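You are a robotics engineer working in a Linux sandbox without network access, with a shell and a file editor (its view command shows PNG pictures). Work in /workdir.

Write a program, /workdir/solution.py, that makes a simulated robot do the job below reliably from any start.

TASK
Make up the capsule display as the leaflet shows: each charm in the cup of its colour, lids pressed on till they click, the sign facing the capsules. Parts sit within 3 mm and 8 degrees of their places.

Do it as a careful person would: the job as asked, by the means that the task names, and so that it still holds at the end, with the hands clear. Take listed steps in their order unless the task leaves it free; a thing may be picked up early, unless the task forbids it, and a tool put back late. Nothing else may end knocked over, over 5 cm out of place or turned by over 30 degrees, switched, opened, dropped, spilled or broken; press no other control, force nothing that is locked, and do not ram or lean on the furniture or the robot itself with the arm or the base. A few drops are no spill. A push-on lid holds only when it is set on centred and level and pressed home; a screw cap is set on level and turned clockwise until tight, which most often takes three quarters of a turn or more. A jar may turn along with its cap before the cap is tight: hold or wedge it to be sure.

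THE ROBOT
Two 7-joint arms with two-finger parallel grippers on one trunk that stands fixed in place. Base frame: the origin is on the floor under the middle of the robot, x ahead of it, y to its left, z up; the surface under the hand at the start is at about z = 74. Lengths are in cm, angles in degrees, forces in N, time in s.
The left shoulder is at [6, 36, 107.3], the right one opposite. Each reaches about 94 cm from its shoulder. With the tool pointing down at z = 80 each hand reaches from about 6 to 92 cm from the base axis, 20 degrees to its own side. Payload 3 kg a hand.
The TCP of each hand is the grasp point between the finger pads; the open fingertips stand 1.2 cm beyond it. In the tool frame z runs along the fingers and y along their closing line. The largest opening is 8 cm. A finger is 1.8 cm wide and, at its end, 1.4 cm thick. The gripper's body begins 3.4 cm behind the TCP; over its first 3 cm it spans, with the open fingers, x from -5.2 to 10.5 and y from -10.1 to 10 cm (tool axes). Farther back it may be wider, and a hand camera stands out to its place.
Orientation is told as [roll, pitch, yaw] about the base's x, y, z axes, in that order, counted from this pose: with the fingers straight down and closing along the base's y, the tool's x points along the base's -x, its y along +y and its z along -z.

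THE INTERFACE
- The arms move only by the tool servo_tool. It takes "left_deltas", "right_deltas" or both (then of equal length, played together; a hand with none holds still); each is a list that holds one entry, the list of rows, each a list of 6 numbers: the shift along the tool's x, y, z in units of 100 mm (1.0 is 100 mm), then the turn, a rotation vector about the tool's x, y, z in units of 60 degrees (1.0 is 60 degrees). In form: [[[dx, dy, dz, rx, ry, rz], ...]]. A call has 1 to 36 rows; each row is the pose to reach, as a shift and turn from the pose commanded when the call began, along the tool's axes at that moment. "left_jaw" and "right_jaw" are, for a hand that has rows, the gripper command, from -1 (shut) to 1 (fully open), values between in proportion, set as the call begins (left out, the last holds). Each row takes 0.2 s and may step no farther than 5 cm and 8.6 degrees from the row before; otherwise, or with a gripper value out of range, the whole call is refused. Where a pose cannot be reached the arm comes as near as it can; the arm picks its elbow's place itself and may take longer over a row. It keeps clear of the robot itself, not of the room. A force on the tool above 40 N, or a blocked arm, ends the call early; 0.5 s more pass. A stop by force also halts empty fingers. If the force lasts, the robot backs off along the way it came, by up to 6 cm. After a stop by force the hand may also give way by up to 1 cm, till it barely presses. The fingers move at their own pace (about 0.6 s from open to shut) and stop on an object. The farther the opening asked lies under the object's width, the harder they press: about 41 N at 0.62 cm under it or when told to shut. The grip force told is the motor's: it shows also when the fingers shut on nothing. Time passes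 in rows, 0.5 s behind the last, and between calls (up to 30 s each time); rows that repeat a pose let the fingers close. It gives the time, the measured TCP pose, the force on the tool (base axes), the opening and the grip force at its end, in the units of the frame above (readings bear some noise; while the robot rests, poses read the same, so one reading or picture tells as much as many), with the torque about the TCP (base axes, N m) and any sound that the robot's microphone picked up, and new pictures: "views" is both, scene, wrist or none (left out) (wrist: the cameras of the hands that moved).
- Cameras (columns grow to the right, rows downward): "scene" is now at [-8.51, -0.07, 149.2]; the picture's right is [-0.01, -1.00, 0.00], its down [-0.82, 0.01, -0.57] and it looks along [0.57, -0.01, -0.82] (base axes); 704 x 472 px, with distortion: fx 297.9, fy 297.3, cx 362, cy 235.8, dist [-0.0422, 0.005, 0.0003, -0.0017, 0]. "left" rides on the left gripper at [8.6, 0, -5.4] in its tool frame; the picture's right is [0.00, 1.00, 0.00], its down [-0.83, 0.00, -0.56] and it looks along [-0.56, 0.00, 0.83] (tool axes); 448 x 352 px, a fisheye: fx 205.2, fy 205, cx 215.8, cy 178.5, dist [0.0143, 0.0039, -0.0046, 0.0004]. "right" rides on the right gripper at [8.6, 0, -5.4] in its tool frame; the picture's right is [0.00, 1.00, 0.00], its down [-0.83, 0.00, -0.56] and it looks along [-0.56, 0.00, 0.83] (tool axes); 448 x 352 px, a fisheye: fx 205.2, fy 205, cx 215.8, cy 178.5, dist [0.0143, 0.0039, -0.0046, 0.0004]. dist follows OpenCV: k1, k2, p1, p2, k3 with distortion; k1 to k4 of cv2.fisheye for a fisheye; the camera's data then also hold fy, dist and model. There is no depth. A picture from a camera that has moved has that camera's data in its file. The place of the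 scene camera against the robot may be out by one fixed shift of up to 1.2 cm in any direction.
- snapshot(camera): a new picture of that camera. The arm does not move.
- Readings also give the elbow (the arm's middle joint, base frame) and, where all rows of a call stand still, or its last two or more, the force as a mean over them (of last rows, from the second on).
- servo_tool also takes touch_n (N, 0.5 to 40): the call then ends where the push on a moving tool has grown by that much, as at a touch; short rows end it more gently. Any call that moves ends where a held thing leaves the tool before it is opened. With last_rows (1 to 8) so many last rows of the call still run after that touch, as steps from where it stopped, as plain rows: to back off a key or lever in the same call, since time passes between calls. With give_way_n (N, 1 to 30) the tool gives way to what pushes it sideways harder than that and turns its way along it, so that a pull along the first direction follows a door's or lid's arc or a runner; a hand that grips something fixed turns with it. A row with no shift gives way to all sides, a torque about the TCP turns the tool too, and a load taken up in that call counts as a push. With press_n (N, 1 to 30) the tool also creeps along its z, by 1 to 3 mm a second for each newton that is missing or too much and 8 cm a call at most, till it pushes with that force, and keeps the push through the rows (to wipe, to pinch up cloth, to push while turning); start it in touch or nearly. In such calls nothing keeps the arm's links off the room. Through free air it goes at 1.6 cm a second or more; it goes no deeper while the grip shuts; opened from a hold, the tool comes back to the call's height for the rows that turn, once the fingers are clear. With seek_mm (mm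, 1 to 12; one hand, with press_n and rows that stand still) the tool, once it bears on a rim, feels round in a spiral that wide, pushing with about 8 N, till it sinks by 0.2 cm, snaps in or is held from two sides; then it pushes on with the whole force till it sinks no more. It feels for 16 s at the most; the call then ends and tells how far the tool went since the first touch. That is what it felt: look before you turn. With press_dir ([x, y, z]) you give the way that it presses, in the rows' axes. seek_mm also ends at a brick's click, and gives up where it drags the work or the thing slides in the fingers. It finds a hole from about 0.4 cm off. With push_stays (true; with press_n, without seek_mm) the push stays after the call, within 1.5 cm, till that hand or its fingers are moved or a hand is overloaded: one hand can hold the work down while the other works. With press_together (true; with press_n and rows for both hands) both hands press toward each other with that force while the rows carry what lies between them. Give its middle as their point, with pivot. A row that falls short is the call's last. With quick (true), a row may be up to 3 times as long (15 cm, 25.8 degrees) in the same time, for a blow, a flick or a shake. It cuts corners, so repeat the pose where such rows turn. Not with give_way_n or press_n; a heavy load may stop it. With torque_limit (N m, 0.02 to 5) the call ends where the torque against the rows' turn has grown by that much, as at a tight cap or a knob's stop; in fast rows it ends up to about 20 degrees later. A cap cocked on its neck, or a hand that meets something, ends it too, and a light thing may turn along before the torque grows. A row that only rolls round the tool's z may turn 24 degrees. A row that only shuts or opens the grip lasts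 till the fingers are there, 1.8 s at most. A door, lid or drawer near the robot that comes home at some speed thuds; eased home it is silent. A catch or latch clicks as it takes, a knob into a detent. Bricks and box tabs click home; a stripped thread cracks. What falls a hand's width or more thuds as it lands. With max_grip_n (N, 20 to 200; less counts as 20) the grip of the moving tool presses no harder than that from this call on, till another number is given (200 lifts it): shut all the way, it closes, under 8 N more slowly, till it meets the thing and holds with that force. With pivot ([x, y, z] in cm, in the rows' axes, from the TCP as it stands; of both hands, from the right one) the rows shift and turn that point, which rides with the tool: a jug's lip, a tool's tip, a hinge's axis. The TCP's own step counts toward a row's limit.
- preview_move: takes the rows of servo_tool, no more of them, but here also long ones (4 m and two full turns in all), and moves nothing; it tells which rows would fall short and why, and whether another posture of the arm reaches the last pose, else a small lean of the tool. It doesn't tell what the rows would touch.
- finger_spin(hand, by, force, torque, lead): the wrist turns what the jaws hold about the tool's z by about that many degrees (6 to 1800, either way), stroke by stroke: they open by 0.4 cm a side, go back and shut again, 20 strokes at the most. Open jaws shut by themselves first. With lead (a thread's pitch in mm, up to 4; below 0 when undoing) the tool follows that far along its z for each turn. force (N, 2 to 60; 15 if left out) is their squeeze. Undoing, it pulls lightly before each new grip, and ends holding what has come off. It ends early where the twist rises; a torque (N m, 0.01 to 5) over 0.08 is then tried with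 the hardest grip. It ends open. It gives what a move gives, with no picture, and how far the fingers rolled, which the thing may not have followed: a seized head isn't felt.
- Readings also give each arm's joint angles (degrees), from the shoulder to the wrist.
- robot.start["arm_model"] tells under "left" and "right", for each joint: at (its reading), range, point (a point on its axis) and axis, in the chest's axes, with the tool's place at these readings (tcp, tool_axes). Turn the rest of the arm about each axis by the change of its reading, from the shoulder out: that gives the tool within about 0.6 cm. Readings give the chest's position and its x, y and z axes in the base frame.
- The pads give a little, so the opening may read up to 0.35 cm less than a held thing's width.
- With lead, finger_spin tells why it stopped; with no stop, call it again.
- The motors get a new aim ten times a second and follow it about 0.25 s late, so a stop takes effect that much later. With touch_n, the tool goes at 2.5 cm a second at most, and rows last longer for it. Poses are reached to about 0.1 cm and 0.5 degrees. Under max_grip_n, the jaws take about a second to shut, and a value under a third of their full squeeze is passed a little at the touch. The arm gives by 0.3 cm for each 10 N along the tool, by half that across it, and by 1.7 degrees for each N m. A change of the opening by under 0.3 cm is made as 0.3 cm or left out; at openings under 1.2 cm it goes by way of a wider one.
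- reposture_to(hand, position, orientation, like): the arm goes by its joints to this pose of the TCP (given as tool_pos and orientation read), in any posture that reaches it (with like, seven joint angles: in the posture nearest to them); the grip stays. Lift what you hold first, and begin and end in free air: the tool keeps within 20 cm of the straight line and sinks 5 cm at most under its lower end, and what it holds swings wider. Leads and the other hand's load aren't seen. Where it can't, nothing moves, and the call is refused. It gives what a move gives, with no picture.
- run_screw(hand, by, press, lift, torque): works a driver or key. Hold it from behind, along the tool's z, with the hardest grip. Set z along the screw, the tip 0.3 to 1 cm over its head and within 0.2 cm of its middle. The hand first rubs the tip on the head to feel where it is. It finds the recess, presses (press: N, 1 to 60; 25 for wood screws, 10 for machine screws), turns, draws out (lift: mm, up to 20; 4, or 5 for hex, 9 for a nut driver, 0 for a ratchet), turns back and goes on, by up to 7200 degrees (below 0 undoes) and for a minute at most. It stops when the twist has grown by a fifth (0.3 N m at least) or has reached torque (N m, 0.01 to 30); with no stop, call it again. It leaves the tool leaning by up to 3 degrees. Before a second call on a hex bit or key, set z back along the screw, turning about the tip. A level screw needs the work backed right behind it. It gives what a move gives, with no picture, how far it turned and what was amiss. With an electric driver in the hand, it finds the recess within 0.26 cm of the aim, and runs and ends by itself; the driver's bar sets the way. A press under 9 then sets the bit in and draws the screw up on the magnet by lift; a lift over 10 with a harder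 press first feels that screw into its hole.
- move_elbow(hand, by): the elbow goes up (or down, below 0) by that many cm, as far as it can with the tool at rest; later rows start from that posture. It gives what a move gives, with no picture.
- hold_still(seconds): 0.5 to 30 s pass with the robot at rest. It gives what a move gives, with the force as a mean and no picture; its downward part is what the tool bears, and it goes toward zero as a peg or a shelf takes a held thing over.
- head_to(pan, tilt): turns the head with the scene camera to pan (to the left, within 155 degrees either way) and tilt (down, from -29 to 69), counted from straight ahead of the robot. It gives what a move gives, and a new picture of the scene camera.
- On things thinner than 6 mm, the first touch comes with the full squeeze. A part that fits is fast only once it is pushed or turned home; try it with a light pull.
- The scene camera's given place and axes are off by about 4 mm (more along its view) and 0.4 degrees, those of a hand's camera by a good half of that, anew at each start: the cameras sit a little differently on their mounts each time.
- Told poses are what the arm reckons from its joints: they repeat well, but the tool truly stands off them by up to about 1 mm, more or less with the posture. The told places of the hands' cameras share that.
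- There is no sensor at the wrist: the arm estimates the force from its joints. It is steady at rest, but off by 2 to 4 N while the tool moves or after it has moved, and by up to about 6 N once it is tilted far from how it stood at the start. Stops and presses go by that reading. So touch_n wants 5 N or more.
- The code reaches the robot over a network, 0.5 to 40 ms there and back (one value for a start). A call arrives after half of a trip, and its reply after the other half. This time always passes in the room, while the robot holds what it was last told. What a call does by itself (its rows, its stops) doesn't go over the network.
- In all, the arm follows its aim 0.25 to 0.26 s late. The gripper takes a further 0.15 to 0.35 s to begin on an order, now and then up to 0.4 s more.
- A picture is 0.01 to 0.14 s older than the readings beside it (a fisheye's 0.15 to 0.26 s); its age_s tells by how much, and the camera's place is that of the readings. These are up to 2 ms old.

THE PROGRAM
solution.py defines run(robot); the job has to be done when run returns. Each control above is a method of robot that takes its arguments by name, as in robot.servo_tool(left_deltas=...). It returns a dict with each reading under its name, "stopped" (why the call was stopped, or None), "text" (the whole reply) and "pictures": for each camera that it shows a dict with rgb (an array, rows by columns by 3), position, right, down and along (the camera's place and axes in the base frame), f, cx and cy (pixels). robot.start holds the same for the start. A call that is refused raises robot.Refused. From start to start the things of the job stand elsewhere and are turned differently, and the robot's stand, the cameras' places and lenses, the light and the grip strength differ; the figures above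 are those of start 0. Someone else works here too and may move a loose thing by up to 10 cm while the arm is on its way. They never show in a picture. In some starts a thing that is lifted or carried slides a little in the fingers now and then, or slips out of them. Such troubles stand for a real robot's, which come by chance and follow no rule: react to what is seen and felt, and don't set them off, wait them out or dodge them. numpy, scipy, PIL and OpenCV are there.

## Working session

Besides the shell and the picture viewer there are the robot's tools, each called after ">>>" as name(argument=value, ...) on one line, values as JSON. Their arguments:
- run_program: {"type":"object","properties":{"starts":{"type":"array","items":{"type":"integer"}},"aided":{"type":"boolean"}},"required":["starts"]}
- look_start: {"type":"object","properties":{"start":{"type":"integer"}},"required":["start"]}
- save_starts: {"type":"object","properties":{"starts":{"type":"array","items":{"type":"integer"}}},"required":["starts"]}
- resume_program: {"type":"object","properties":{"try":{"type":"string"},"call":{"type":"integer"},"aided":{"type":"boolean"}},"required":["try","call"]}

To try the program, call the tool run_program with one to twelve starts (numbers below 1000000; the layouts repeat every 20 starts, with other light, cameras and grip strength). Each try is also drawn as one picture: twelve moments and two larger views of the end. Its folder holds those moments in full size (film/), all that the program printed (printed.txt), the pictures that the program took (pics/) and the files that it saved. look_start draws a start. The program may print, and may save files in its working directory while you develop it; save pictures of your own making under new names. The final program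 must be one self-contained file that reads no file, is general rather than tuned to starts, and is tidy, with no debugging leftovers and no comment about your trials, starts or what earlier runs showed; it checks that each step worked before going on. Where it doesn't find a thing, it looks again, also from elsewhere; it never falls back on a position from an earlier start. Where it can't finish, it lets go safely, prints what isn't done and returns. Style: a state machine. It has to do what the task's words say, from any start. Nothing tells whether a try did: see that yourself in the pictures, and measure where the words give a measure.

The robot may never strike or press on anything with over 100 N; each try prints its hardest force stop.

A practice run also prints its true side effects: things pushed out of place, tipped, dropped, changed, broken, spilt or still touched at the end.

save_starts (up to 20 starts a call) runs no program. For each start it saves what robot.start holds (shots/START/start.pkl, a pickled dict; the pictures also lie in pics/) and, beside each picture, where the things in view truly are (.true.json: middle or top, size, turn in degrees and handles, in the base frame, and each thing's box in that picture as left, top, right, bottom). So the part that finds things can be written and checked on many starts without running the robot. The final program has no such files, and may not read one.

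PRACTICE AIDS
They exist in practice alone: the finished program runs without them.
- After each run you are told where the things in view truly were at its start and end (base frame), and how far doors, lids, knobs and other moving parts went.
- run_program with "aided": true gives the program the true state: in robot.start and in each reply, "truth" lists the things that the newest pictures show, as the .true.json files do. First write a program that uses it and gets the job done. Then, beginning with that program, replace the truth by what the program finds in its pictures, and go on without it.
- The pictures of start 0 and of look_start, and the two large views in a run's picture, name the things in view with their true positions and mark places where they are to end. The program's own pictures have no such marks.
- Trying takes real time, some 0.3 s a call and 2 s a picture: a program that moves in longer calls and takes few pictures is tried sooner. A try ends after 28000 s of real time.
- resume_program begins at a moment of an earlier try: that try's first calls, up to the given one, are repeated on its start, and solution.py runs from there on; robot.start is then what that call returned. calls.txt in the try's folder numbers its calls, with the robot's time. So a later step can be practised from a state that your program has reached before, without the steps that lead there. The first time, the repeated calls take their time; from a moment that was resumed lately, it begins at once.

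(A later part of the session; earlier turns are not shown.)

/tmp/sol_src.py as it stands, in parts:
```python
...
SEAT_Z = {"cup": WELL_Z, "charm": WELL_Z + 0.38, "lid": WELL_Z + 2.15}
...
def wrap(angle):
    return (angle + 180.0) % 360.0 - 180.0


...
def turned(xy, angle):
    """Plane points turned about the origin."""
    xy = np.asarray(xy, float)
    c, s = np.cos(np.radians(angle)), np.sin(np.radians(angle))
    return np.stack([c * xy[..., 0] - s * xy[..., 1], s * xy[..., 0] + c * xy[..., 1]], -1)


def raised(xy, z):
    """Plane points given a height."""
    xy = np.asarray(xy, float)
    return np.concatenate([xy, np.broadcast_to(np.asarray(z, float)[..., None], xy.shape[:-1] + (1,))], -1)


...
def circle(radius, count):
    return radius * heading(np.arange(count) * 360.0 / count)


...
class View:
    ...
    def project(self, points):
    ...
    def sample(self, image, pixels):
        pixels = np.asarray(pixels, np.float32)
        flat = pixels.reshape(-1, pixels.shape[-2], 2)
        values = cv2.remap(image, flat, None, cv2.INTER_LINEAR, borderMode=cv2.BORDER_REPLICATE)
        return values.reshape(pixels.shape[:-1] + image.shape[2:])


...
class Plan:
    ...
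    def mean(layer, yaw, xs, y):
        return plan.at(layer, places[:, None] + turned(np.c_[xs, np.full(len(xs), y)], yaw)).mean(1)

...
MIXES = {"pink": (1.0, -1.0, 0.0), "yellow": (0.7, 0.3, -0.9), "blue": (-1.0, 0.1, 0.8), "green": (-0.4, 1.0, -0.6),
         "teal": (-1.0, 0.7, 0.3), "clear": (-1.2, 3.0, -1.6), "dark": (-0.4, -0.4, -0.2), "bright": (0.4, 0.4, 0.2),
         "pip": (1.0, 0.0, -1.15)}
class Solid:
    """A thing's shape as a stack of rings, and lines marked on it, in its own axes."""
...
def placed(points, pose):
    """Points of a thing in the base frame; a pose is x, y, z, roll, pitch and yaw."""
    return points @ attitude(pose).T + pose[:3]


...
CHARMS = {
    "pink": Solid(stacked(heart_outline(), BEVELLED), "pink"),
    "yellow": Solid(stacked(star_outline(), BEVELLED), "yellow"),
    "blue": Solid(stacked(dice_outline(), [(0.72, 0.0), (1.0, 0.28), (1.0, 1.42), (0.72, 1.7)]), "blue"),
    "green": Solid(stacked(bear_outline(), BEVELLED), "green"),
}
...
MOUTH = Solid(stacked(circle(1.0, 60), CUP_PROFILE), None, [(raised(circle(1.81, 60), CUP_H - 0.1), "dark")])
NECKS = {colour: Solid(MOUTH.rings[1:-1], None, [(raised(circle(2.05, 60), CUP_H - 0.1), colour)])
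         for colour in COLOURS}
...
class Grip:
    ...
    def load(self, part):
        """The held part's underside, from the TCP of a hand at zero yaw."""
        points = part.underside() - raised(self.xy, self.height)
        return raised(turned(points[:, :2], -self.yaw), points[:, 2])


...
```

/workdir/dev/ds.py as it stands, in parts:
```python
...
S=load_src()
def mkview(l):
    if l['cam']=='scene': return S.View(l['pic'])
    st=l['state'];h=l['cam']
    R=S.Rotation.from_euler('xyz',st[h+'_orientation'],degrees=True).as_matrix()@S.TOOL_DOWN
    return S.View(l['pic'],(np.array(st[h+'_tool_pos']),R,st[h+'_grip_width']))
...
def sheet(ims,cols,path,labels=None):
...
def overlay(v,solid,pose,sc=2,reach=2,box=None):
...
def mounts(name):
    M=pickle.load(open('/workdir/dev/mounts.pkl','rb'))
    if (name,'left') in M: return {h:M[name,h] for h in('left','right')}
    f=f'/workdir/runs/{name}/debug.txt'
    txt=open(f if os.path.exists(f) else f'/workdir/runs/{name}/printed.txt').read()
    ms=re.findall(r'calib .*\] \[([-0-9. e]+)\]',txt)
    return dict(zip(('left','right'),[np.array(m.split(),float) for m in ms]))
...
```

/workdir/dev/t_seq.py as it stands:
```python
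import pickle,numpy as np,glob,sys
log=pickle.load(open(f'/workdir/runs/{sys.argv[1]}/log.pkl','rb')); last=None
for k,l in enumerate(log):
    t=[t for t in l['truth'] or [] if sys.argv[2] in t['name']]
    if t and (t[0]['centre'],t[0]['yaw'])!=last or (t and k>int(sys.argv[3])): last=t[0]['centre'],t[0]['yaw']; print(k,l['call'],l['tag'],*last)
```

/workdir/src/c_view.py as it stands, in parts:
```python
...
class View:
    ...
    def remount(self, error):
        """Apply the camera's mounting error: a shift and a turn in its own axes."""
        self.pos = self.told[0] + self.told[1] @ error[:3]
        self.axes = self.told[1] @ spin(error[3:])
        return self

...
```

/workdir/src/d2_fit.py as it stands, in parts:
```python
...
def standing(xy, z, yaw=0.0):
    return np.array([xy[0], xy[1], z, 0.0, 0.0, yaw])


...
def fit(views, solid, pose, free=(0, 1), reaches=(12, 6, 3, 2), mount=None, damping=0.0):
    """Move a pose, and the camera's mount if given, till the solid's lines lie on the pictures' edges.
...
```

```bash
cd /workdir && sed -n "/-- locate ('charm', 'yellow')/,/-- choose ('charm', 'yellow')/p" runs/033_start2655/debug.txt | cut -c1-170 | tail -22;  sed -n "/-- locate ('lid', 'yellow')/,/-- choose ('lid', 'yellow')/p" runs/033_start2655/debug.txt | cut -c1-170 | grep -v "^-- \(plan\|approach\|take\|carry\)" | grep -v "still there\|carried"; python dev/t_seq.py 033_start2655 star 999
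```

```text
-- take ('charm', 'yellow') call 148 pic 47 t 281.9
    gripped [ 0.    0.03 -0.07] 2.18 16.9
-- carry ('charm', 'yellow') call 153 pic 48 t 290.6
    carried 80.9 2.17
-- line_up ('charm', 'yellow') call 154 pic 48 t 297.2
    block [ 0.1   0.09  0.    0.    0.   -0.48] 0.88
-- drop_charm ('charm', 'yellow') call 156 pic 49 t 298.2
    down [-0.04 -0.04  1.68] False [0.0, 0.5, 0.3]
-- check_charm ('charm', 'yellow') call 161 pic 49 t 305.5
    block [-0.07 -0.11  0.    0.    0.    0.44] 1.0
    charm in [ 0.07 -0.06] [-0.07 -0.09] 0.1 0.99 upright
-- nudge_charm ('charm', 'yellow') call 163 pic 50 t 308.3
    nudge 50.16 1 -0.04 [-1.4, 0.0, 1.3]
-- check_charm ('charm', 'yellow') call 167 pic 50 t 318.6
    block [-0.    0.06  0.    0.    0.    0.04] 1.0
    charm in [ 0.01 -0.11] [-0.01 -0.11] 0.17 0.91 upright
-- nudge_charm ('charm', 'yellow') call 169 pic 51 t 321.0
    nudge 50.26 1 -0.04 [0.1, 0.8, 1.2]
-- check_charm ('charm', 'yellow') call 173 pic 51 t 331.1
    block [-0.02 -0.06  0.    0.    0.   -0.09] 1.0
    charm in [ 0.04 -0.09] [ 0.03 -0.03] 0.03 0.96 upright
-- choose ('charm', 'yellow') call 175 pic 52 t 333.5
-- locate ('lid', 'yellow') call 255 pic 72 t 489.1
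    measure lid [37.34 -5.99 74.    0.    0.    0.  ] upright
    move upright left Grip(yaw=50, xy=(0, 0), height=1.45, width=4.7, force=30.0, penalty=0.0, pitch=0.0, play=1.5) 50.0 2.0 56.57 2.0 None
    measure lid [37.37 -6.   74.    0.    0.    0.  ] upright
    gripped [ 0.16  0.05 -0.02] 4.35 25.7
-- line_up ('lid', 'yellow') call 267 pic 76 t 511.1
    block [ 0.08  0.03  0.    0.    0.   -0.05] 0.95
-- set_lid ('lid', 'yellow') call 269 pic 77 t 512.0
    down [ 0.02 -0.04  0.41] False [0.1, 0.4, 1.1]
-- check_lid ('lid', 'yellow') call 274 pic 77 t 519.2
    block [-0.03  0.03  0.    0.    0.    0.06] 1.0
    SETBACK 1 search
-- search ('lid', 'yellow') call 276 pic 78 t 522.2
    SETBACK 2 locate
-- locate ('lid', 'yellow') call 278 pic 79 t 524.0
    measure lid [49.36 15.06 77.84  0.    0.    0.  ] askew
    move askew left Grip(yaw=300, xy=(0, 0), height=1.5, width=4.7, force=20.0, penalty=0.3, pitch=0, play=1.1) -60.0 0.49 -60.0 2.0 [33.5 14.5 74.   0.   0.   0. ]
    measure lid [49.31 15.1  77.35  0.    0.    0.  ] askew
    gripped [-0.1  -0.05 -0.08] 4.73 17.8
-- set_down ('lid', 'yellow') call 290 pic 83 t 546.6
    set down [-0.09 -0.05 -0.12]
    SETBACK 3 locate
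-- locate ('lid', 'yellow') call 293 pic 83 t 552.1
    measure lid [33.36 14.53 74.    0.    0.    0.  ] upright
    move upright left Grip(yaw=330, xy=(0, 0), height=1.45, width=4.7, force=30.0, penalty=0.0, pitch=0.0, play=1.5) -30.0 0.43 -33.42 0.44 None
    measure lid [33.41 14.56 74.    0.    0.    0.  ] upright
    gripped [-0.09 -0.07 -0.01] 4.29 25.6
-- line_up ('lid', 'yellow') call 305 pic 87 t 571.4
    block [ 0.04 -0.07  0.    0.    0.   -0.41] 0.89
-- set_lid ('lid', 'yellow') call 307 pic 88 t 572.3
    down [0.06 0.05 0.43] False [-0.1, 0.0, 2.0]
-- check_lid ('lid', 'yellow') call 312 pic 88 t 579.6
    block [-0.07 -0.01  0.    0.    0.    0.64] 1.0
    SETBACK 4 search
-- search ('lid', 'yellow') call 314 pic 89 t 582.2
    SETBACK 5 locate
-- locate ('lid', 'yellow') call 316 pic 90 t 584.0
    measure lid [49.21 15.04 77.67  0.    0.    0.  ] askew
    move askew left Grip(yaw=40, xy=(0, 0), height=1.5, width=4.7, force=20.0, penalty=0.3, pitch=0, play=1.1) 40.0 0.5 40.0 2.0 [33.5 14.5 74.   0.   0.   0. ]
    measure lid [49.15 15.08 77.31  0.    0.    0.  ] askew
    gripped [-0.06 -0.05 -0.05] 4.77 17.3
-- set_down ('lid', 'yellow') call 328 pic 94 t 605.5
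    set down [-0.1  -0.1  -0.07]
    SETBACK 6 locate
-- locate ('lid', 'yellow') call 331 pic 94 t 611.0
    measure lid [33.5  14.43 74.    0.    0.    0.  ] upright
    move upright left Grip(yaw=20, xy=(0, 0), height=1.45, width=4.7, force=30.0, penalty=0.0, pitch=0.0, play=1.5) 20.0 0.48 36.81 1.13 None
    measure lid [33.52 14.47 74.    0.    0.    0.  ] upright
    gripped [-0.05 -0.09 -0.04] 4.35 26.2
-- line_up ('lid', 'yellow') call 343 pic 98 t 630.1
    block [ 0.07  0.04  0.    0.    0.   -0.2 ] 0.97
-- set_lid ('lid', 'yellow') call 345 pic 99 t 631.0
    down [ 0.05 -0.02  0.35] False [0.0, 1.5, -0.2]
-- check_lid ('lid', 'yellow') call 350 pic 99 t 638.4
    block [-0.09  0.    0.    0.    0.    0.01] 1.0
    SETBACK 7 search
-- search ('lid', 'yellow') call 352 pic 100 t 641.0
    SETBACK 8 locate
-- locate ('lid', 'yellow') call 354 pic 101 t 642.9
    measure lid [49.2  15.11 77.75  0.    0.    0.  ] askew
    move askew left Grip(yaw=30, xy=(0, 0), height=1.5, width=4.7, force=20.0, penalty=0.3, pitch=0, play=1.1) 30.0 0.49 30.0 2.0 [33.5 14.5 74.   0.   0.   0. ]
    measure lid [49.15 15.14 77.31  0.    0.    0.  ] askew
    gripped [ 0.09 -0.07 -0.03] 4.79 17.5
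    RAISED stopped in row 15 (left hand): the held thing left the tool; the commanded pose is now the measured one 
-- recover ('lid', 'yellow') call 366 pic 105 t 661.6
    SETBACK 10 search
-- search ('lid', 'yellow') call 367 pic 105 t 663.0
    SETBACK 11 locate
-- locate ('lid', 'yellow') call 369 pic 106 t 665.2
    measure lid [35.31 15.   74.    0.    0.    0.  ] upright
    move upright left Grip(yaw=50, xy=(0, 0), height=1.45, width=4.7, force=30.0, penalty=0.0, pitch=0.0, play=1.5) 50.0 2.0 56.63 2.0 None
    measure lid [35.33 15.   74.    0.    0.    0.  ] upright
    gripped [ 0.06  0.01 -0.08] 4.32 26.2
-- line_up ('lid', 'yellow') call 381 pic 110 t 683.9
    block [ 0.05 -0.09  0.    0.    0.   -0.07] 0.98
-- set_lid ('lid', 'yellow') call 383 pic 111 t 684.9
    down [ 0.04 -0.01  0.33] False [-1.7, -0.1, 0.9]
-- check_lid ('lid', 'yellow') call 388 pic 111 t 692.0
    block [-0.01  0.13  0.    0.    0.    0.01] 1.0
    lid on False 0.77 [-0.1  -0.12] [ 0.39 -0.3 ] 0.5 0.5
-- lift_lid ('lid', 'yellow') call 390 pic 112 t 694.5
    gripped [ 0.04  0.   -0.08] 4.65 27.7
-- set_down ('lid', 'yellow') call 397 pic 113 t 708.4
    set down [ 0.02  0.   -0.08]
-- check ('charm', 'yellow') call 400 pic 113 t 713.2
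-- check_charm ('charm', 'yellow') call 400 pic 113 t 713.2
    block [ 0.   -0.01  0.    0.    0.    0.04] 1.0
    charm in [-0.02 -0.1 ] [-0.4   0.28] -1.87 0.93 upright
-- nudge_charm ('charm', 'yellow') call 402 pic 114 t 716.4
    nudge 50.0 1 -0.03 [0.4, -0.7, 0.4]
-- check_charm ('charm', 'yellow') call 406 pic 114 t 726.8
    block [-0.    0.01  0.    0.    0.   -0.01] 1.0
    charm in [-0.08 -0.03] [ 0.05 -0.01] -0.56 0.93 upright
-- choose ('charm', 'yellow') call 408 pic 115 t 729.0
-- locate ('lid', 'yellow') call 408 pic 115 t 729.0
    measure lid [33.6  14.52 74.    0.    0.    0.  ] upright
    move upright left Grip(yaw=50, xy=(0, 0), height=1.45, width=4.7, force=30.0, penalty=0.0, pitch=0.0, play=1.5) 50.0 2.0 56.6 2.0 None
    measure lid [33.6  14.56 74.    0.    0.    0.  ] upright
    gripped [0.03 0.01 0.  ] 4.24 26.2
-- line_up ('lid', 'yellow') call 420 pic 119 t 747.9
    block [ 0.05 -0.03  0.    0.    0.   -0.01] 0.98
-- set_lid ('lid', 'yellow') call 422 pic 120 t 748.9
    down [-0.02  0.04  0.4 ] False [-1.1, 0.0, -0.1]
-- check_lid ('lid', 'yellow') call 427 pic 120 t 756.0
    block [-0.09 -0.01  0.    0.    0.   -0.04] 1.0
    lid on False 0.65 [-0.07 -0.13] [-0.1   0.04] 0.12 0.13
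-- press_lid ('lid', 'yellow') call 429 pic 121 t 758.6
    lid touched [ 0.01 -0.02 -0.02] [-1.2, -0.4, 1.4] 0.01
-- check_lid ('lid', 'yellow') call 434 pic 121 t 768.4
    block [0.04 0.02 0.   0.   0.   0.04] 1.0
    lid on True 0.48 [-0.07 -0.15] [-0.09  0.04] 0.13 0.13
-- choose ('lid', 'yellow') call 436 pic 122 t 771.1
0 3 survey None [61.0, -1.1, 74.6] 94.0
47 153 take ('charm', 'yellow') [61.0, -1.1, 74.7] 94.0
48 155 line_up ('charm', 'yellow') [49.5, 15.3, 79.5] -94.0
49 163 check_charm ('charm', 'yellow') [49.6, 15.1, 76.4] -94.0
50 169 check_charm ('charm', 'yellow') [49.4, 15.1, 76.4] -94.0
51 175 check_charm ('charm', 'yellow') [49.4, 15.0, 76.4] -94.0
77 276 check_lid ('lid', 'yellow') [49.5, 15.0, 76.4] -94.0
82 289 take ('lid', 'yellow') [49.4, 15.0, 76.4] -93.0
88 314 check_lid ('lid', 'yellow') [49.5, 15.0, 76.4] -93.0
99 352 check_lid ('lid', 'yellow') [49.6, 14.9, 76.4] -93.0
104 365 take ('lid', 'yellow') [49.7, 14.9, 76.4] -93.0
111 390 check_lid ('lid', 'yellow') [49.8, 14.8, 76.4] -92.0
112 396 lift_lid ('lid', 'yellow') [49.8, 14.7, 76.4] -91.0
114 408 check_charm ('charm', 'yellow') [49.3, 15.1, 76.4] -93.0
159 596 leave_sign ('sign', 'teal') [49.3, 14.9, 76.4] -93.0
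```

```bash
cd /workdir/dev && cat > t_neck.py <<'E'
from ds import *
np.set_printoptions(precision=2,suppress=True,linewidth=250)
S.DBG=lambda *a:None
name='033_start2655'; log=pickle.load(open(f'/workdir/runs/{name}/log.pkl','rb')); M=mounts(name); ims=[];lab=[]
for k in (77,88,99,111,120,121):
    l=log[k]; v=mkview(l).remount(M[l['cam']]); c=[t for t in l['truth'] if t['name']=='capsule cup' and abs(t['centre'][1]-15)<1][0]
    lid=[t for t in l['truth'] if t['name']=='capsule lid' and abs(t['centre'][1]-15)<1 and t['centre'][0]>45][0]
    p,q=S.fit([v],S.NECKS['yellow'],S.standing(c['centre'],S.WELL_Z),(0,1),(5,3,2))
    print(k,c['centre'],lid['centre'],lid['tilt'],p,q)
    ims.append(overlay(v,S.NECKS['yellow'],p,5,2,55)); lab.append(k)
sheet(ims,3,'/workdir/v/a.png',lab)
E
python t_neck.py; cat ../src/d2_fit.py ../src/c_view.py; grep -h "lid on" ../runs/03*/debug.txt | awk '{print $4}' | sort -n | head -20 | tr '\n' ' '
```

```text
77 [49.3, 15.0, 76.7] [49.3, 15.0, 79.0] 0 [49.24 14.99 75.4   0.    0.    0.  ] 0.5166666666666667
88 [49.2, 15.0, 76.7] [49.2, 15.0, 79.0] 0 [49.23 15.12 75.4   0.    0.    0.  ] 0.5666666666666667
99 [49.2, 15.1, 76.7] [49.2, 15.1, 79.0] 0 [49.17 15.02 75.4   0.    0.    0.  ] 0.5833333333333334
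111 [49.2, 15.1, 76.7] [49.2, 15.1, 79.0] 0 [49.21 15.06 75.4   0.    0.    0.  ] 0.75
120 [49.2, 15.1, 76.7] [49.2, 15.1, 79.0] 0 [49.19 15.02 75.4   0.    0.    0.  ] 0.7
121 [49.2, 15.1, 76.7] [49.2, 15.1, 79.0] 0 [49.22 15.01 75.4   0.    0.    0.  ] 0.5166666666666667


# ---------------------------------------------------------------------------- measuring things
# Mixes of red, green and blue that are high on a thing and low beside it.
MIXES = {"pink": (1.0, -1.0, 0.0), "yellow": (0.7, 0.3, -0.9), "blue": (-1.0, 0.1, 0.8), "green": (-0.4, 1.0, -0.6),
         "teal": (-1.0, 0.7, 0.3), "clear": (-1.2, 3.0, -1.6), "dark": (-0.4, -0.4, -0.2), "bright": (0.4, 0.4, 0.2),
         "pip": (1.0, 0.0, -1.15)}


class Solid:
    """A thing's shape as a stack of rings, and lines marked on it, in its own axes."""

    def __init__(self, rings, colour, marks=()):
        rings = np.array([0 * rings[0] + rings[0].mean(0), *rings, 0 * rings[-1] + rings[-1].mean(0)])
        self.rings, self.colour = rings, colour
        self.along = np.roll(rings, -1, 1) - rings
        self.middles = rings + self.along / 2
        self.normals = unit(np.cross(self.along[:-1] + self.along[1:], np.diff(self.middles, axis=0)))
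        self.marks = []
        for line, mix in marks:
            self.mark(line, mix)

    def mark(self, line, mix):
        along = np.roll(line, -1, 0) - line
        self.marks.append((line + along / 2, along, mix))

    def edges(self, eye):
        """The lines seen from the eye: their points, directions, outward sides and colour mix."""
        lines = [(points, along, np.cross(along, (0, 0, 1.0)), mix) for points, along, mix in self.marks]
        if self.colour:
            facing = np.sum(self.normals * (eye - self.middles[:-1]), -1) > 0
            rim = facing[:-1] != facing[1:]
            outward = self.normals[:-1] + self.normals[1:]
            lines.append((self.middles[1:-1][rim], self.along[1:-1][rim], outward[rim], self.colour))
        return lines


def stacked(outline, profile):
    return [raised(np.asarray(outline) * scale, z) for scale, z in profile]


def polygon(corners, spacing):
    """Evenly spaced points round a polygon."""
    corners = np.asarray(corners, float)
    return np.vstack([np.linspace(a, b, max(1, round(np.linalg.norm(b - a) / spacing)), endpoint=False)
                      for a, b in zip(corners, np.roll(corners, -1, 0))])


def rectangle(half, spacing):
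    return polygon(np.array(half) * [(1, -1), (1, 1), (-1, 1), (-1, -1)], spacing)


def well_place(colour):
    return np.array([(COLOURS.index(colour) - 1.5) * WELL_PITCH, WELL_Y])


def block_solid(empty_wells=COLOURS, slot=True):
    marks = [(raised(well_place(colour) + circle(WELL_R, 40), BLOCK_H), "dark") for colour in empty_wells]
    marks += [(raised(rectangle(SLOT_HALF, 0.3) + (0, SLOT_Y), BLOCK_H), "dark")] * slot
    return Solid(stacked(rectangle(BLOCK_HALF, 0.5), [(1, 0), (1, BLOCK_H)]), "yellow", marks)


def placed(points, pose):
    """Points of a thing in the base frame; a pose is x, y, z, roll, pitch and yaw."""
    return points @ attitude(pose).T + pose[:3]


def attitude(pose):
    return Rotation.from_euler("xyz", pose[3:], degrees=True).as_matrix()


def standing(xy, z, yaw=0.0):
    return np.array([xy[0], xy[1], z, 0.0, 0.0, yaw])


def trace(view, solid, pose, reach):
    """Search across each line of the solid for its edge in the picture."""
    found, steps = [], np.arange(-reach - 1.0, reach + 1.01, 0.5)
    eye = (view.pos - pose[:3]) @ attitude(pose)
    for points, along, outward, mix in solid.edges(eye):
        pixels = view.project(placed(points, pose))
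        across = unit(view.project(placed(points + 0.01 * along, pose)) - pixels)[:, ::-1] * (1, -1)
        across *= np.sign(np.sum(across * (view.project(placed(points + 0.01 * outward, pose)) - pixels), 1))[:, None]
        shown = view.shows(placed(points, pose))
        if not shown.any():
            continue
        points, pixels, across = points[shown], pixels[shown], across[shown]
        levels = view.sample(view.mix(mix), pixels[:, None] + steps[:, None] * across[:, None])
        fall = -ndimage.gaussian_filter1d(levels, max(1.4, reach / 3), axis=1, order=1, mode="nearest")
        rows = np.arange(len(points))
        peak = 2 + np.argmax(fall[:, 2:-2] * (1 - 0.4 * (steps[2:-2] / reach) ** 2), 1)
        before, top, after = fall[rows, peak - 1], fall[rows, peak], fall[rows, peak + 1]
        bend = np.maximum(4 * top - 2 * before - 2 * after, 1e-6)
        offset = steps[peak] + 0.5 * np.clip((after - before) / bend, -1, 1)
        weight = np.clip(top / max(np.percentile(top, 75), 1.0), 0.0, 1.0)
        found.append(np.c_[points, across, np.sum(pixels * across, 1) + offset, weight, top])
    return np.vstack(found) if found else np.zeros((0, 8))


def fit(views, solid, pose, free=(0, 1), reaches=(12, 6, 3, 2), mount=None, damping=0.0):
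    """Move a pose, and the camera's mount if given, till the solid's lines lie on the pictures' edges.

    Damping keeps a shift that the lines hardly bear on from drifting.
    Gives the pose and the share of the lines that then lie on a clear edge.
    """
    pose, free = np.array(pose, float), list(free)

    def misses(values):
        pose[free] = values[:len(free)]
        if mount is not None:
            mount[:] = values[len(free):]
            for view in views:
                view.remount(mount)
        return np.concatenate([np.sum(view.project(placed(e[:, :3], pose)) * e[:, 3:5], 1) - e[:, 5]
                               for view, e in zip(views, edges)])

    def costs(values, scale):
        miss = misses(values) / scale
        pulls = [] if mount is None else 0.5 * values[len(free):] / MOUNT_SPREAD
        drift = damping * (values - start)[:2] / reach
        return np.r_[np.sign(miss) * np.sqrt(np.log1p(miss ** 2) * found[:, 6]), pulls, drift]

    for reach in reaches:
        edges = [trace(view, solid, pose, reach) for view in views]
        found = np.vstack(edges)
        if len(found) < 12:
            return pose, 0.0
        start = pose[free] if mount is None else np.r_[pose[free], mount]
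        miss = misses(least_squares(costs, start, args=(max(0.6, reach / 4),), x_scale="jac", max_nfev=12, ftol=1e-4).x)
    return pose, float(np.mean((np.abs(miss) < 0.9) & (found[:, 7] > 0.8)))


def best_pose(view, solid, pose, yaws, span, gap=0.12):
    """Of these yaws, and the places within span of the pose, the one where the solid's lines stand out most."""
    shifts = grid(*[np.linspace(-span, span, 2 * round(span / gap) + 1)] * 2, 0.0)
    best = -np.inf, pose
    for yaw in yaws:
        trial, score = np.r_[pose[:5], yaw], 0.0
        for points, _, outward, mix in solid.edges((view.pos - pose[:3]) @ attitude(trial)):
            step = gap * unit(outward * (1, 1, 0))
            inside, outside = (view.sample(view.mix(mix), view.project(placed(p, trial) + shifts[:, None]))
                               for p in (points - step, points + step))
            score = score + np.cbrt(inside - outside).mean(1)
        if score.max() > best[0]:
            best = score.max(), trial + np.r_[shifts[score.argmax()], 0, 0, 0]
    return best[1]


# ---------------------------------------------------------------------------- cameras
class View:
    """A picture together with the lens and the place of the camera that took it."""

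    def __init__(self, picture, tool=None):
        self.rgb = picture["rgb"]
        self.soft = cv2.GaussianBlur(self.rgb.astype(np.float32), (0, 0), 0.7)
        self.size = np.array(self.rgb.shape[1::-1])
        self.focal = np.array([picture["f"], picture.get("fy", picture["f"])], float)
        self.centre = np.array([picture["cx"], picture["cy"]], float)
        self.dist = np.array(picture.get("dist", np.zeros(5)), float)
        self.fisheye = picture.get("model") == "fisheye"
        self.tool = tool
        told = np.column_stack([picture["right"], picture["down"], picture["along"]])
        self.told = np.array(picture["position"], float), Rotation.from_matrix(told).as_matrix()
        self.pos, self.axes = self.told
        self.hidden = np.zeros(self.size[::-1], bool)
        if tool is not None:
            pos, axes, width = tool
            joints = [[(x, side * (width / 2 + y), z) for z, *ys in FINGER[k:k + 2] for y in ys for x in (-1.0, 1.0)]
                      for side in (1, -1) for k in range(len(FINGER) - 1)]
            self.hidden = self.without(pos + np.array(joints) @ axes.T).hidden

    def remount(self, error):
        """Apply the camera's mounting error: a shift and a turn in its own axes."""
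        self.pos = self.told[0] + self.told[1] @ error[:3]
        self.axes = self.told[1] @ spin(error[3:])
        return self

    def project(self, points):
        q = (np.asarray(points, float) - self.pos) @ self.axes
        x, y, z, k = q[..., 0], q[..., 1], q[..., 2], self.dist
        if self.fisheye:
            r = np.hypot(x, y) + 1e-9
            t = np.arctan2(r, z)
            scale = t * np.polyval([k[3], k[2], k[1], k[0], 1], np.minimum(t, 1.6) ** 2) / r
            return np.stack([x * scale, y * scale], -1) * self.focal + self.centre
        x, y = x / np.maximum(z, 1e-3), y / np.maximum(z, 1e-3)
        r2 = np.minimum(x * x + y * y, 4.0)
        scale = np.polyval([k[4], k[1], k[0], 1], r2)
        return np.stack([x * scale + 2 * k[2] * x * y + k[3] * (r2 + 2 * x * x),
                         y * scale + k[2] * (r2 + 2 * y * y) + 2 * k[3] * x * y], -1) * self.focal + self.centre

    def shows(self, points):
        """Whether the points fall into the picture, clear of the camera's own hand."""
        points = np.asarray(points, float)
        pixels, rays = self.project(points), points - self.pos
        ahead = rays @ self.axes[:, 2] / np.linalg.norm(rays, axis=-1)
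        shown = np.all((pixels >= 3) & (pixels <= self.size - 4), -1) & (ahead > FIELD)
        cell = np.clip(np.rint(pixels).astype(int), 0, self.size - 1)
        shown &= ~self.hidden[cell[..., 1], cell[..., 0]]
        return shown if self.tool is None else shown & (rays @ self.tool[1] @ BODY_SIGHT > 0)

    def without(self, solids):
        """The same view with the convex solids, each given by points on it, masked out."""
        mask = np.zeros(self.size[::-1], np.uint8)
        for points in solids:
            pixels = np.clip(self.project(points), -2000, 2000)
            cv2.fillConvexPoly(mask, cv2.convexHull(pixels.reshape(-1, 2).astype(np.int32)), 1)
        return self.masked(mask)

    def without_glare(self, points):
        """The same view with all masked out that is much whiter than most of these points."""
        pale = self.mix("pale")
        glare = pale > 1.3 * np.median(self.sample(pale, self.project(points)))
        return self.masked(cv2.morphologyEx(glare.astype(np.uint8), cv2.MORPH_OPEN, disc(4)))

    def masked(self, mask):
        view = copy.copy(self)
        view.hidden = self.hidden | (cv2.dilate(mask.astype(np.uint8), disc(3)) > 0)
        return view

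    @cached_property
    def tint(self):
        """Each pixel's colour against the table's, as logarithms of red and blue over green."""
        logs = np.log(self.soft + 15.0)
        tint = logs[..., ::2] - logs[..., 1:2]
        some = cv2.blur(tint, (5, 5))[::3, ::3][logs[::3, ::3, 1] > np.log(65.0)]
        some = some[(some[:, 0] > -0.08) & (some.sum(1) > 0.09) & (np.abs(some - LILAC).max(1) < 0.15)]
        table = np.median(some, 0) if len(some) > 200 else LILAC
        for _ in range(4):
            near = some[np.linalg.norm(some - table, axis=1) < 0.04]
            table = near.mean(0) if len(near) > 200 else table
        return (tint - table).astype(np.float32)

    def mix(self, name):
        return self.soft.min(-1) if name == "pale" else cv2.transform(self.soft, np.array([MIXES[name]]))

    def sample(self, image, pixels):
        pixels = np.asarray(pixels, np.float32)
        flat = pixels.reshape(-1, pixels.shape[-2], 2)
        values = cv2.remap(image, flat, None, cv2.INTER_LINEAR, borderMode=cv2.BORDER_REPLICATE)
        return values.reshape(pixels.shape[:-1] + image.shape[2:])
0.48 0.65 0.7 0.7 0.72 0.72 0.72 0.73 0.73 0.73 0.73 0.75 0.75 0.77 0.77 0.78 0.78 0.78 0.8 0.8 
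```

View /workdir/v/a.png

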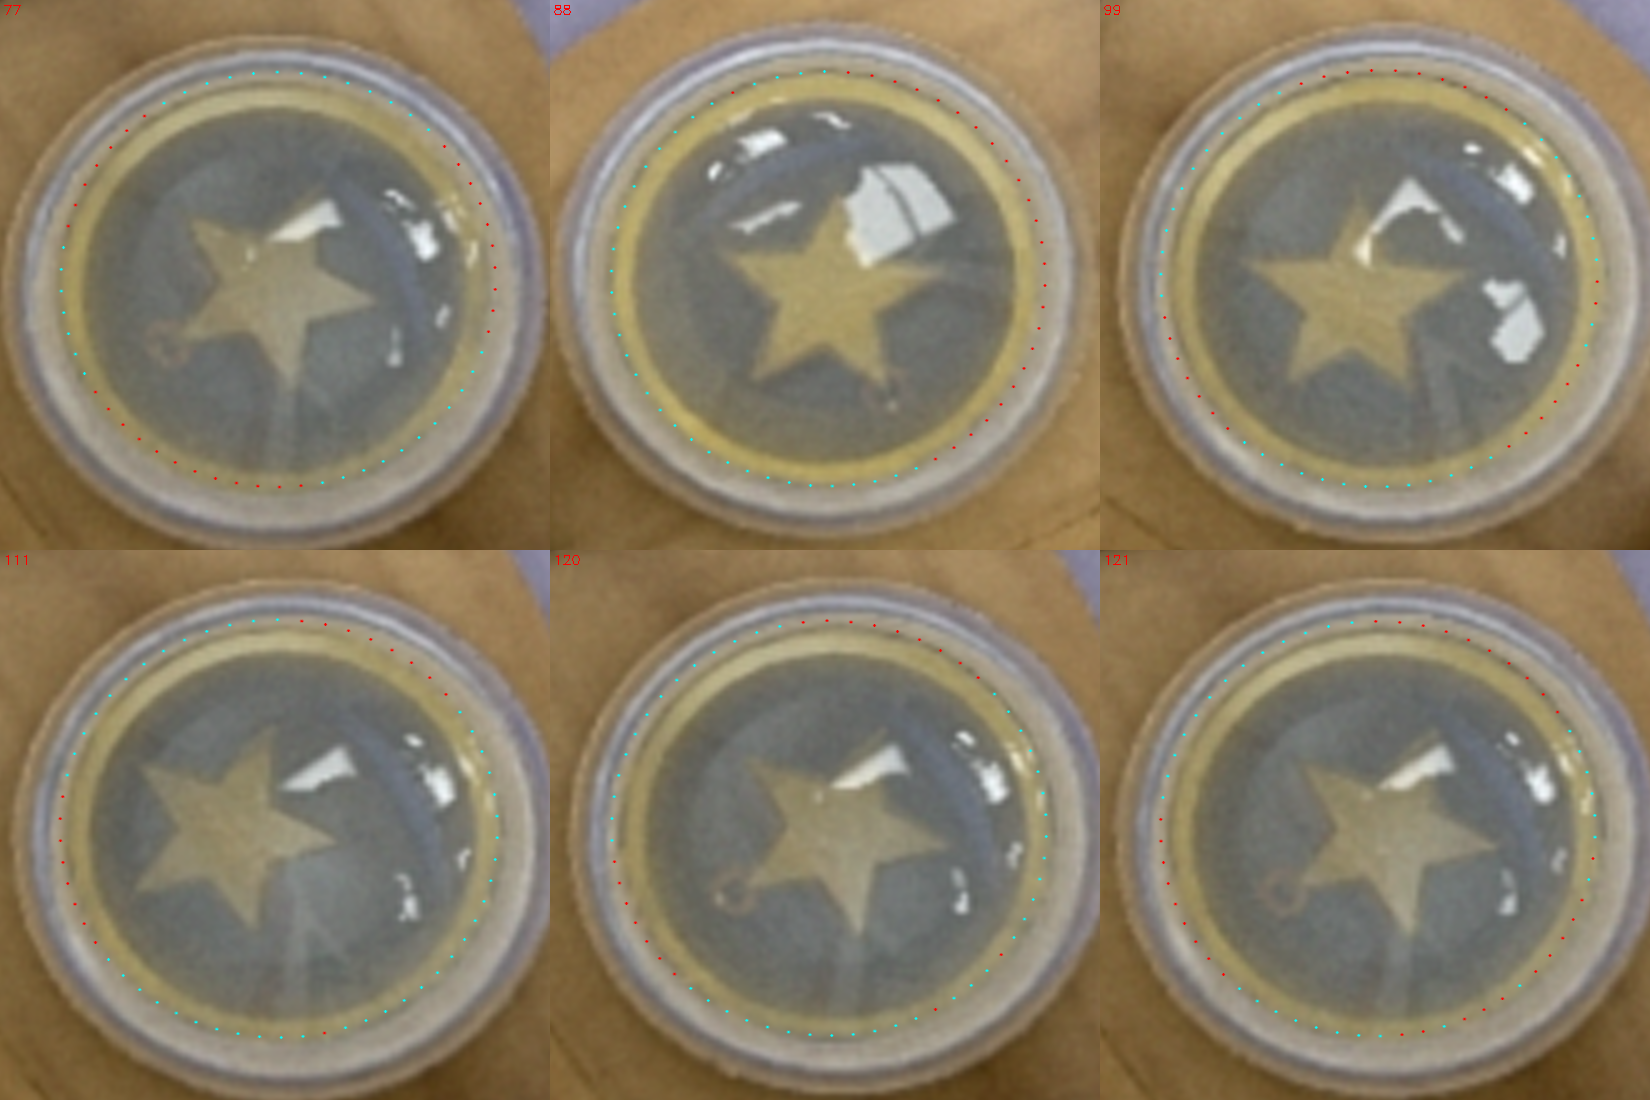

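```bash
cd /workdir/dev && python mk_cov.py && cat > t_neck2.py <<'E'
from ds import *
np.set_printoptions(precision=2,suppress=True,linewidth=250)
S.DBG=lambda *a:None
D=pickle.load(open('cov.pkl','rb'))
V=[mkview(l).remount(m) for n,c,l,m,t,cup,b in D]
B=[]
for f in sorted(glob.glob('/workdir/runs/03[03]*/log.pkl')):
    name=f.split('/')[-2]; log=pickle.load(open(f,'rb')); M=mounts(name)
    for k,l in enumerate(log):
        if l['tag'].startswith('check_charm') and l['truth']:
            c=l['tag'].split("'")[3]
            cups=[u for u in l['truth'] if u['name']=='capsule cup' and np.linalg.norm(np.array(u['centre'][:2])-l['pic']['position'][:2])<3.3]
            if cups: B.append((c,mkview(l).remount(M[l['cam']]),cups[0]))
for r in (1.96,1.99,2.02,2.05):
    N={c:S.Solid(S.MOUTH.rings[1:-1],None,[(S.raised(S.circle(r,60),S.CUP_H-0.1),c)]) for c in S.COLOURS}
    R={};U={}
    for (n,c,l,m,t,cup,b),v in zip(D,V):
        p,q=S.fit([v],N[c],S.standing(cup['centre'],S.WELL_Z),(0,1),(5,3,2)); R.setdefault(c,[]).append((q,*(p[:2]-cup['centre'][:2])))
    for c,v,cup in B: U.setdefault(c,[]).append(S.fit([v],N[c],S.standing(cup['centre'],S.WELL_Z),(0,1),(5,3,2))[1])
    for c in S.COLOURS:
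        a=np.array(R[c]); print(r,c,len(a),'q',np.percentile(a[:,0],[0,5,25,50]),'err',a[:,1:].mean(0),a[:,1:].std(0),'open',len(U[c]),np.percentile(U[c],[50,90,100]))
E
python t_neck2.py
```

```text
334 342
1.96 pink 71 q [0.3  0.33 0.37 0.38] err [ 0.   -0.02] [0.07 0.11] open 50 [0.3  0.35 0.4 ]
1.96 yellow 109 q [0.27 0.33 0.37 0.4 ] err [-0.02  0.  ] [0.07 0.09] open 48 [0.37 0.43 0.47]
1.96 blue 77 q [0.32 0.35 0.37 0.4 ] err [ 0.06 -0.03] [0.07 0.07] open 49 [0.33 0.38 0.42]
1.96 green 77 q [0.32 0.33 0.37 0.38] err [-0.   -0.02] [0.07 0.12] open 62 [0.33 0.47 0.5 ]
1.99 pink 71 q [0.38 0.38 0.43 0.45] err [ 0.   -0.01] [0.07 0.09] open 50 [0.33 0.37 0.4 ]
1.99 yellow 109 q [0.32 0.37 0.43 0.48] err [-0.03  0.01] [0.07 0.07] open 48 [0.43 0.56 0.68]
1.99 blue 77 q [0.38 0.42 0.47 0.48] err [ 0.05 -0.01] [0.08 0.08] open 49 [0.35 0.39 0.43]
1.99 green 77 q [0.38 0.41 0.45 0.48] err [-0.   -0.01] [0.08 0.1 ] open 62 [0.35 0.62 0.9 ]
2.02 pink 71 q [0.4  0.54 0.68 0.77] err [-0.  0.] [0.07 0.08] open 50 [0.33 0.38 0.4 ]
2.02 yellow 109 q [0.37 0.47 0.65 0.8 ] err [-0.03  0.  ] [0.05 0.05] open 48 [0.53 0.81 0.93]
2.02 blue 77 q [0.6  0.68 0.87 0.97] err [ 0.02 -0.  ] [0.07 0.08] open 49 [0.37 0.47 0.58]
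2.02 green 77 q [0.57 0.68 0.83 0.92] err [-0.01 -0.  ] [0.07 0.08] open 62 [0.35 0.5  0.72]
2.05 pink 71 q [0.73 0.91 0.97 0.98] err [-0.01  0.01] [0.07 0.07] open 50 [0.37 0.4  0.45]
2.05 yellow 109 q [0.52 0.65 0.77 0.85] err [-0.03  0.01] [0.05 0.05] open 48 [0.43 0.8  0.95]
2.05 blue 77 q [1. 1. 1. 1.] err [ 0.01 -0.  ] [0.07 0.08] open 49 [0.38 0.43 0.6 ]
2.05 green 77 q [0.92 0.97 0.98 1.  ] err [-0.01  0.  ] [0.07 0.08] open 62 [0.38 0.47 0.77]
```

```bash
cd /workdir/dev && cat > t_neck3.py <<'E'
exec(open('t_neck2.py').read().split('for r in (1.96')[0])
def test(label,mk,z=S.WELL_Z,cols=S.COLOURS):
    N={c:mk(c) for c in S.COLOURS}; R={};U={}
    for (n,c,l,m,t,cup,b),v in zip(D,V):
        if c not in cols: continue
        p,q=S.fit([v],N[c],S.standing(cup['centre'],z),(0,1),(5,3,2)); R.setdefault(c,[]).append((q,*(p[:2]-cup['centre'][:2])))
    for c,v,cup in B:
        if c in cols: U.setdefault(c,[]).append(S.fit([v],N[c],S.standing(cup['centre'],z),(0,1),(5,3,2))[1])
    for c in cols:
        a=np.array(R[c]); print(label,c,len(a),'q',np.percentile(a[:,0],[0,5,25,50]),'err',a[:,1:].mean(0),a[:,1:].std(0),'open',len(U[c]),np.percentile(U[c],[50,90,100]))
for r in (2.07,2.09): test(r,lambda c:S.Solid(S.MOUTH.rings[1:-1],None,[(S.raised(S.circle(r,60),S.CUP_H-0.1),c)]))
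for mix in ((0.5,0.5,-1.0),(0.3,0.4,-1.0),(0.0,0.7,-1.0),(0.2,0.2,-1.0),(-0.3,0.9,-1.0)):
    S.MIXES['y2']=mix
    for r in (2.03,2.05,2.07): test((mix,r),lambda c:S.Solid(S.MOUTH.rings[1:-1],None,[(S.raised(S.circle(r,60),S.CUP_H-0.1),'y2')]),cols=['yellow'])
test('lid',lambda c:S.LID,S.SEAT_Z['lid'])
E
python t_neck3.py
```

```text
2.07 pink 71 q [0.72 0.77 0.89 0.95] err [-0.01  0.02] [0.07 0.07] open 50 [0.35 0.43 0.47]
2.07 yellow 109 q [0.45 0.62 0.72 0.77] err [-0.04  0.01] [0.06 0.05] open 48 [0.45 0.73 0.9 ]
2.07 blue 77 q [0.6  0.68 0.88 0.98] err [0. 0.] [0.07 0.08] open 49 [0.38 0.45 0.5 ]
2.07 green 77 q [0.53 0.62 0.87 0.95] err [-0.01  0.  ] [0.07 0.07] open 62 [0.42 0.53 0.82]
2.09 pink 71 q [0.43 0.47 0.54 0.65] err [-0.02  0.02] [0.07 0.07] open 50 [0.4  0.47 0.5 ]
2.09 yellow 109 q [0.4  0.47 0.53 0.63] err [-0.04  0.  ] [0.06 0.06] open 48 [0.49 0.65 0.7 ]
2.09 blue 77 q [0.43 0.45 0.5  0.52] err [-0.02  0.02] [0.07 0.08] open 49 [0.45 0.52 0.62]
2.09 green 77 q [0.4  0.43 0.48 0.55] err [-0.02  0.01] [0.07 0.07] open 62 [0.47 0.66 0.75]
((0.5, 0.5, -1.0), 2.03) yellow 109 q [0.45 0.58 0.72 0.85] err [-0.03  0.  ] [0.05 0.05] open 48 [0.53 0.83 0.9 ]
((0.5, 0.5, -1.0), 2.05) yellow 109 q [0.52 0.67 0.78 0.88] err [-0.03  0.  ] [0.05 0.05] open 48 [0.43 0.79 0.93]
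((0.5, 0.5, -1.0), 2.07) yellow 109 q [0.48 0.66 0.77 0.83] err [-0.04  0.01] [0.05 0.05] open 48 [0.44 0.71 0.88]
((0.3, 0.4, -1.0), 2.03) yellow 109 q [0.42 0.47 0.57 0.67] err [-0.03  0.  ] [0.06 0.06] open 48 [0.4  0.65 0.73]
((0.3, 0.4, -1.0), 2.05) yellow 109 q [0.58 0.67 0.77 0.85] err [-0.03  0.  ] [0.06 0.05] open 48 [0.4  0.69 0.82]
((0.3, 0.4, -1.0), 2.07) yellow 109 q [0.73 0.77 0.87 0.92] err [-0.03  0.  ] [0.05 0.05] open 48 [0.43 0.7  0.87]
((0.0, 0.7, -1.0), 2.03) yellow 109 q [0.45 0.5  0.58 0.68] err [-0.03  0.  ] [0.06 0.06] open 48 [0.42 0.61 0.78]
((0.0, 0.7, -1.0), 2.05) yellow 109 q [0.7  0.72 0.78 0.87] err [-0.03  0.  ] [0.06 0.05] open 48 [0.43 0.63 0.8 ]
((0.0, 0.7, -1.0), 2.07) yellow 109 q [0.75 0.8  0.88 0.93] err [-0.03  0.  ] [0.05 0.05] open 48 [0.43 0.66 0.82]
((0.2, 0.2, -1.0), 2.03) yellow 109 q [0.35 0.37 0.45 0.52] err [-0.02  0.  ] [0.07 0.08] open 48 [0.39 0.51 0.58]
((0.2, 0.2, -1.0), 2.05) yellow 109 q [0.33 0.43 0.55 0.65] err [-0.03  0.01] [0.07 0.07] open 48 [0.38 0.53 0.67]
((0.2, 0.2, -1.0), 2.07) yellow 109 q [0.37 0.53 0.67 0.75] err [-0.03  0.01] [0.06 0.06] open 48 [0.38 0.52 0.68]
((-0.3, 0.9, -1.0), 2.03) yellow 109 q [0.42 0.46 0.53 0.62] err [-0.03 -0.  ] [0.07 0.06] open 48 [0.39 0.55 0.63]
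((-0.3, 0.9, -1.0), 2.05) yellow 109 q [0.47 0.6  0.72 0.8 ] err [-0.03 -0.  ] [0.06 0.06] open 48 [0.38 0.53 0.6 ]
((-0.3, 0.9, -1.0), 2.07) yellow 109 q [0.55 0.75 0.83 0.9 ] err [-0.03  0.  ] [0.06 0.05] open 48 [0.4  0.51 0.63]
lid pink 71 q [0.37 0.39 0.45 0.52] err [0. 0.] [0.1 0.1] open 50 [0.37 0.38 0.4 ]
lid yellow 109 q [0.32 0.39 0.43 0.5 ] err [-0.01 -0.03] [0.1  0.07] open 48 [0.17 0.22 0.3 ]
lid blue 77 q [0.38 0.42 0.45 0.48] err [ 0.01 -0.01] [0.11 0.08] open 49 [0.42 0.45 0.48]
lid green 77 q [0.37 0.4  0.47 0.55] err [ 0.02 -0.04] [0.09 0.1 ] open 62 [0.2  0.23 0.27]
```

```bash
cd /workdir/dev && python - <<'E'
from ds import *
D=pickle.load(open('cov.pkl','rb')); seen={}
for n,c,l,m,t,cup,b in D: seen.setdefault((n.split(':')[0],c),[]).append(round(S.wrap(t['yaw']-b['yaw'])))
for c in S.COLOURS:
    a=[v for k,v in seen.items() if k[1]==c]; print(c,len(a),sorted(max(v,key=abs) for v in a))
print([(k,v) for k,v in seen.items() if max(map(abs,v))>4])
E
python t_off.py '033*'
```

```text
pink 34 [-2, -2, -1, -1, -1, -1, -1, -1, -1, -1, -1, -1, -1, -1, -1, -1, 0, 0, 0, 0, 0, 0, 0, 0, 0, 0, 0, 0, 0, 1, 1, 1, 1, 1]
yellow 37 [-15, -2, -2, -2, -1, -1, -1, -1, -1, 0, 0, 0, 0, 0, 0, 0, 0, 0, 0, 0, 0, 0, 0, 0, 0, 0, 0, 0, 0, 0, 1, 1, 1, 1, 1, 1, 4]
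blue 35 [-4, -3, -2, -2, -2, -2, -1, -1, -1, -1, -1, -1, -1, -1, -1, 0, 0, 0, 0, 0, 0, 0, 0, 0, 0, 0, 0, 0, 0, 1, 1, 1, 1, 7, 9]
green 33 [-4, -2, -2, -2, -2, -2, -2, -1, -1, -1, -1, -1, -1, -1, -1, -1, -1, 0, 0, 0, 0, 0, 0, 0, 1, 1, 1, 1, 1, 1, 3, 3, 3]
[(('030_start116', 'blue'), [6, 7]), (('033_start214', 'blue'), [9, 0, 0]), (('033_start7304', 'yellow'), [-15, -15, -15])]
charm in |r|               52 [0.09 0.11 0.13 0.15 0.17]
charm in |c|               52 [0.1  0.13 0.15 0.17 0.23]
charm in |r+c|             52 [0.07 0.09 0.12 0.13 0.14]
lid set |r|                52 [0.07 0.13 0.19 0.29 0.5 ]
lid set |c|                52 [0.08 0.12 0.14 0.16 0.24]
lid set |r+c|              52 [0.12 0.2  0.24 0.3  0.5 ]
clicked |r|                48 [0.08 0.11 0.18 0.2  0.23]
clicked |c|                48 [0.08 0.12 0.15 0.16 0.21]
clicked |r+c|              48 [0.12 0.17 0.24 0.26 0.3 ]
set dr pink                12 [0.1  0.14 0.18 0.21 0.24]
set dr yellow              13 [0.13 0.17 0.29 0.42 0.58]
set dr blue                14 [0.1  0.12 0.23 0.32 0.39]
set dr green               13 [0.14 0.16 0.2  0.24 0.29]
set dc                     52 [0.05 0.07 0.11 0.15 0.19]
press dr                   48 [0.02 0.03 0.05 0.08 0.35]
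press dc                   48 [0.02 0.03 0.06 0.07 0.13]
mean c [ 0.02 -0.01] mean dr [ 0.09 -0.02]
[[ 1.   -0.35 -0.59 -0.02  0.49 -0.13]
 [-0.35  1.    0.4  -0.54 -0.18  0.64]]
```

```bash
cd /workdir/dev && cat > t_cv.py <<'E'
from ds import *
S.DBG=lambda *a:None
D=pickle.load(open('cov.pkl','rb')); OFF=dict(pink=-0.09,yellow=0.12,blue=0,green=0.05)
ims=[];lab=[]
for col in sys.argv[1:]:
  seen=set(); cnt=0
  for n,c,l,m,t,cup,b in D[::-1]:
    if c!=col or n.split(':')[0] in seen: continue
    seen.add(n.split(':')[0]); cnt+=1
    if cnt>12: break
    v=mkview(l).remount(m); top=S.CHARMS[c].rings[...,2].max()
    pose=S.standing(np.array(t['centre'][:2])-S.turned((0,OFF[c]),t['yaw']),S.SEAT_Z['charm'],t['yaw'])
    g=np.linspace(-2,2,260); X,Y=np.meshgrid(g,-g); P=S.placed(np.dstack([X,Y,0*X+top-0.3]).reshape(-1,3),pose)
    im=v.sample(v.rgb.astype(np.float32),v.project(P).reshape(260,260,2)); im=(im-np.percentile(im,2))*200/(np.percentile(im,85)-np.percentile(im,2))
    ims.append(im); lab.append(n[4:])
sheet(ims,6,'/workdir/v/a.png',lab)
E
python t_cv.py blue green
```

```text
(no output)
```

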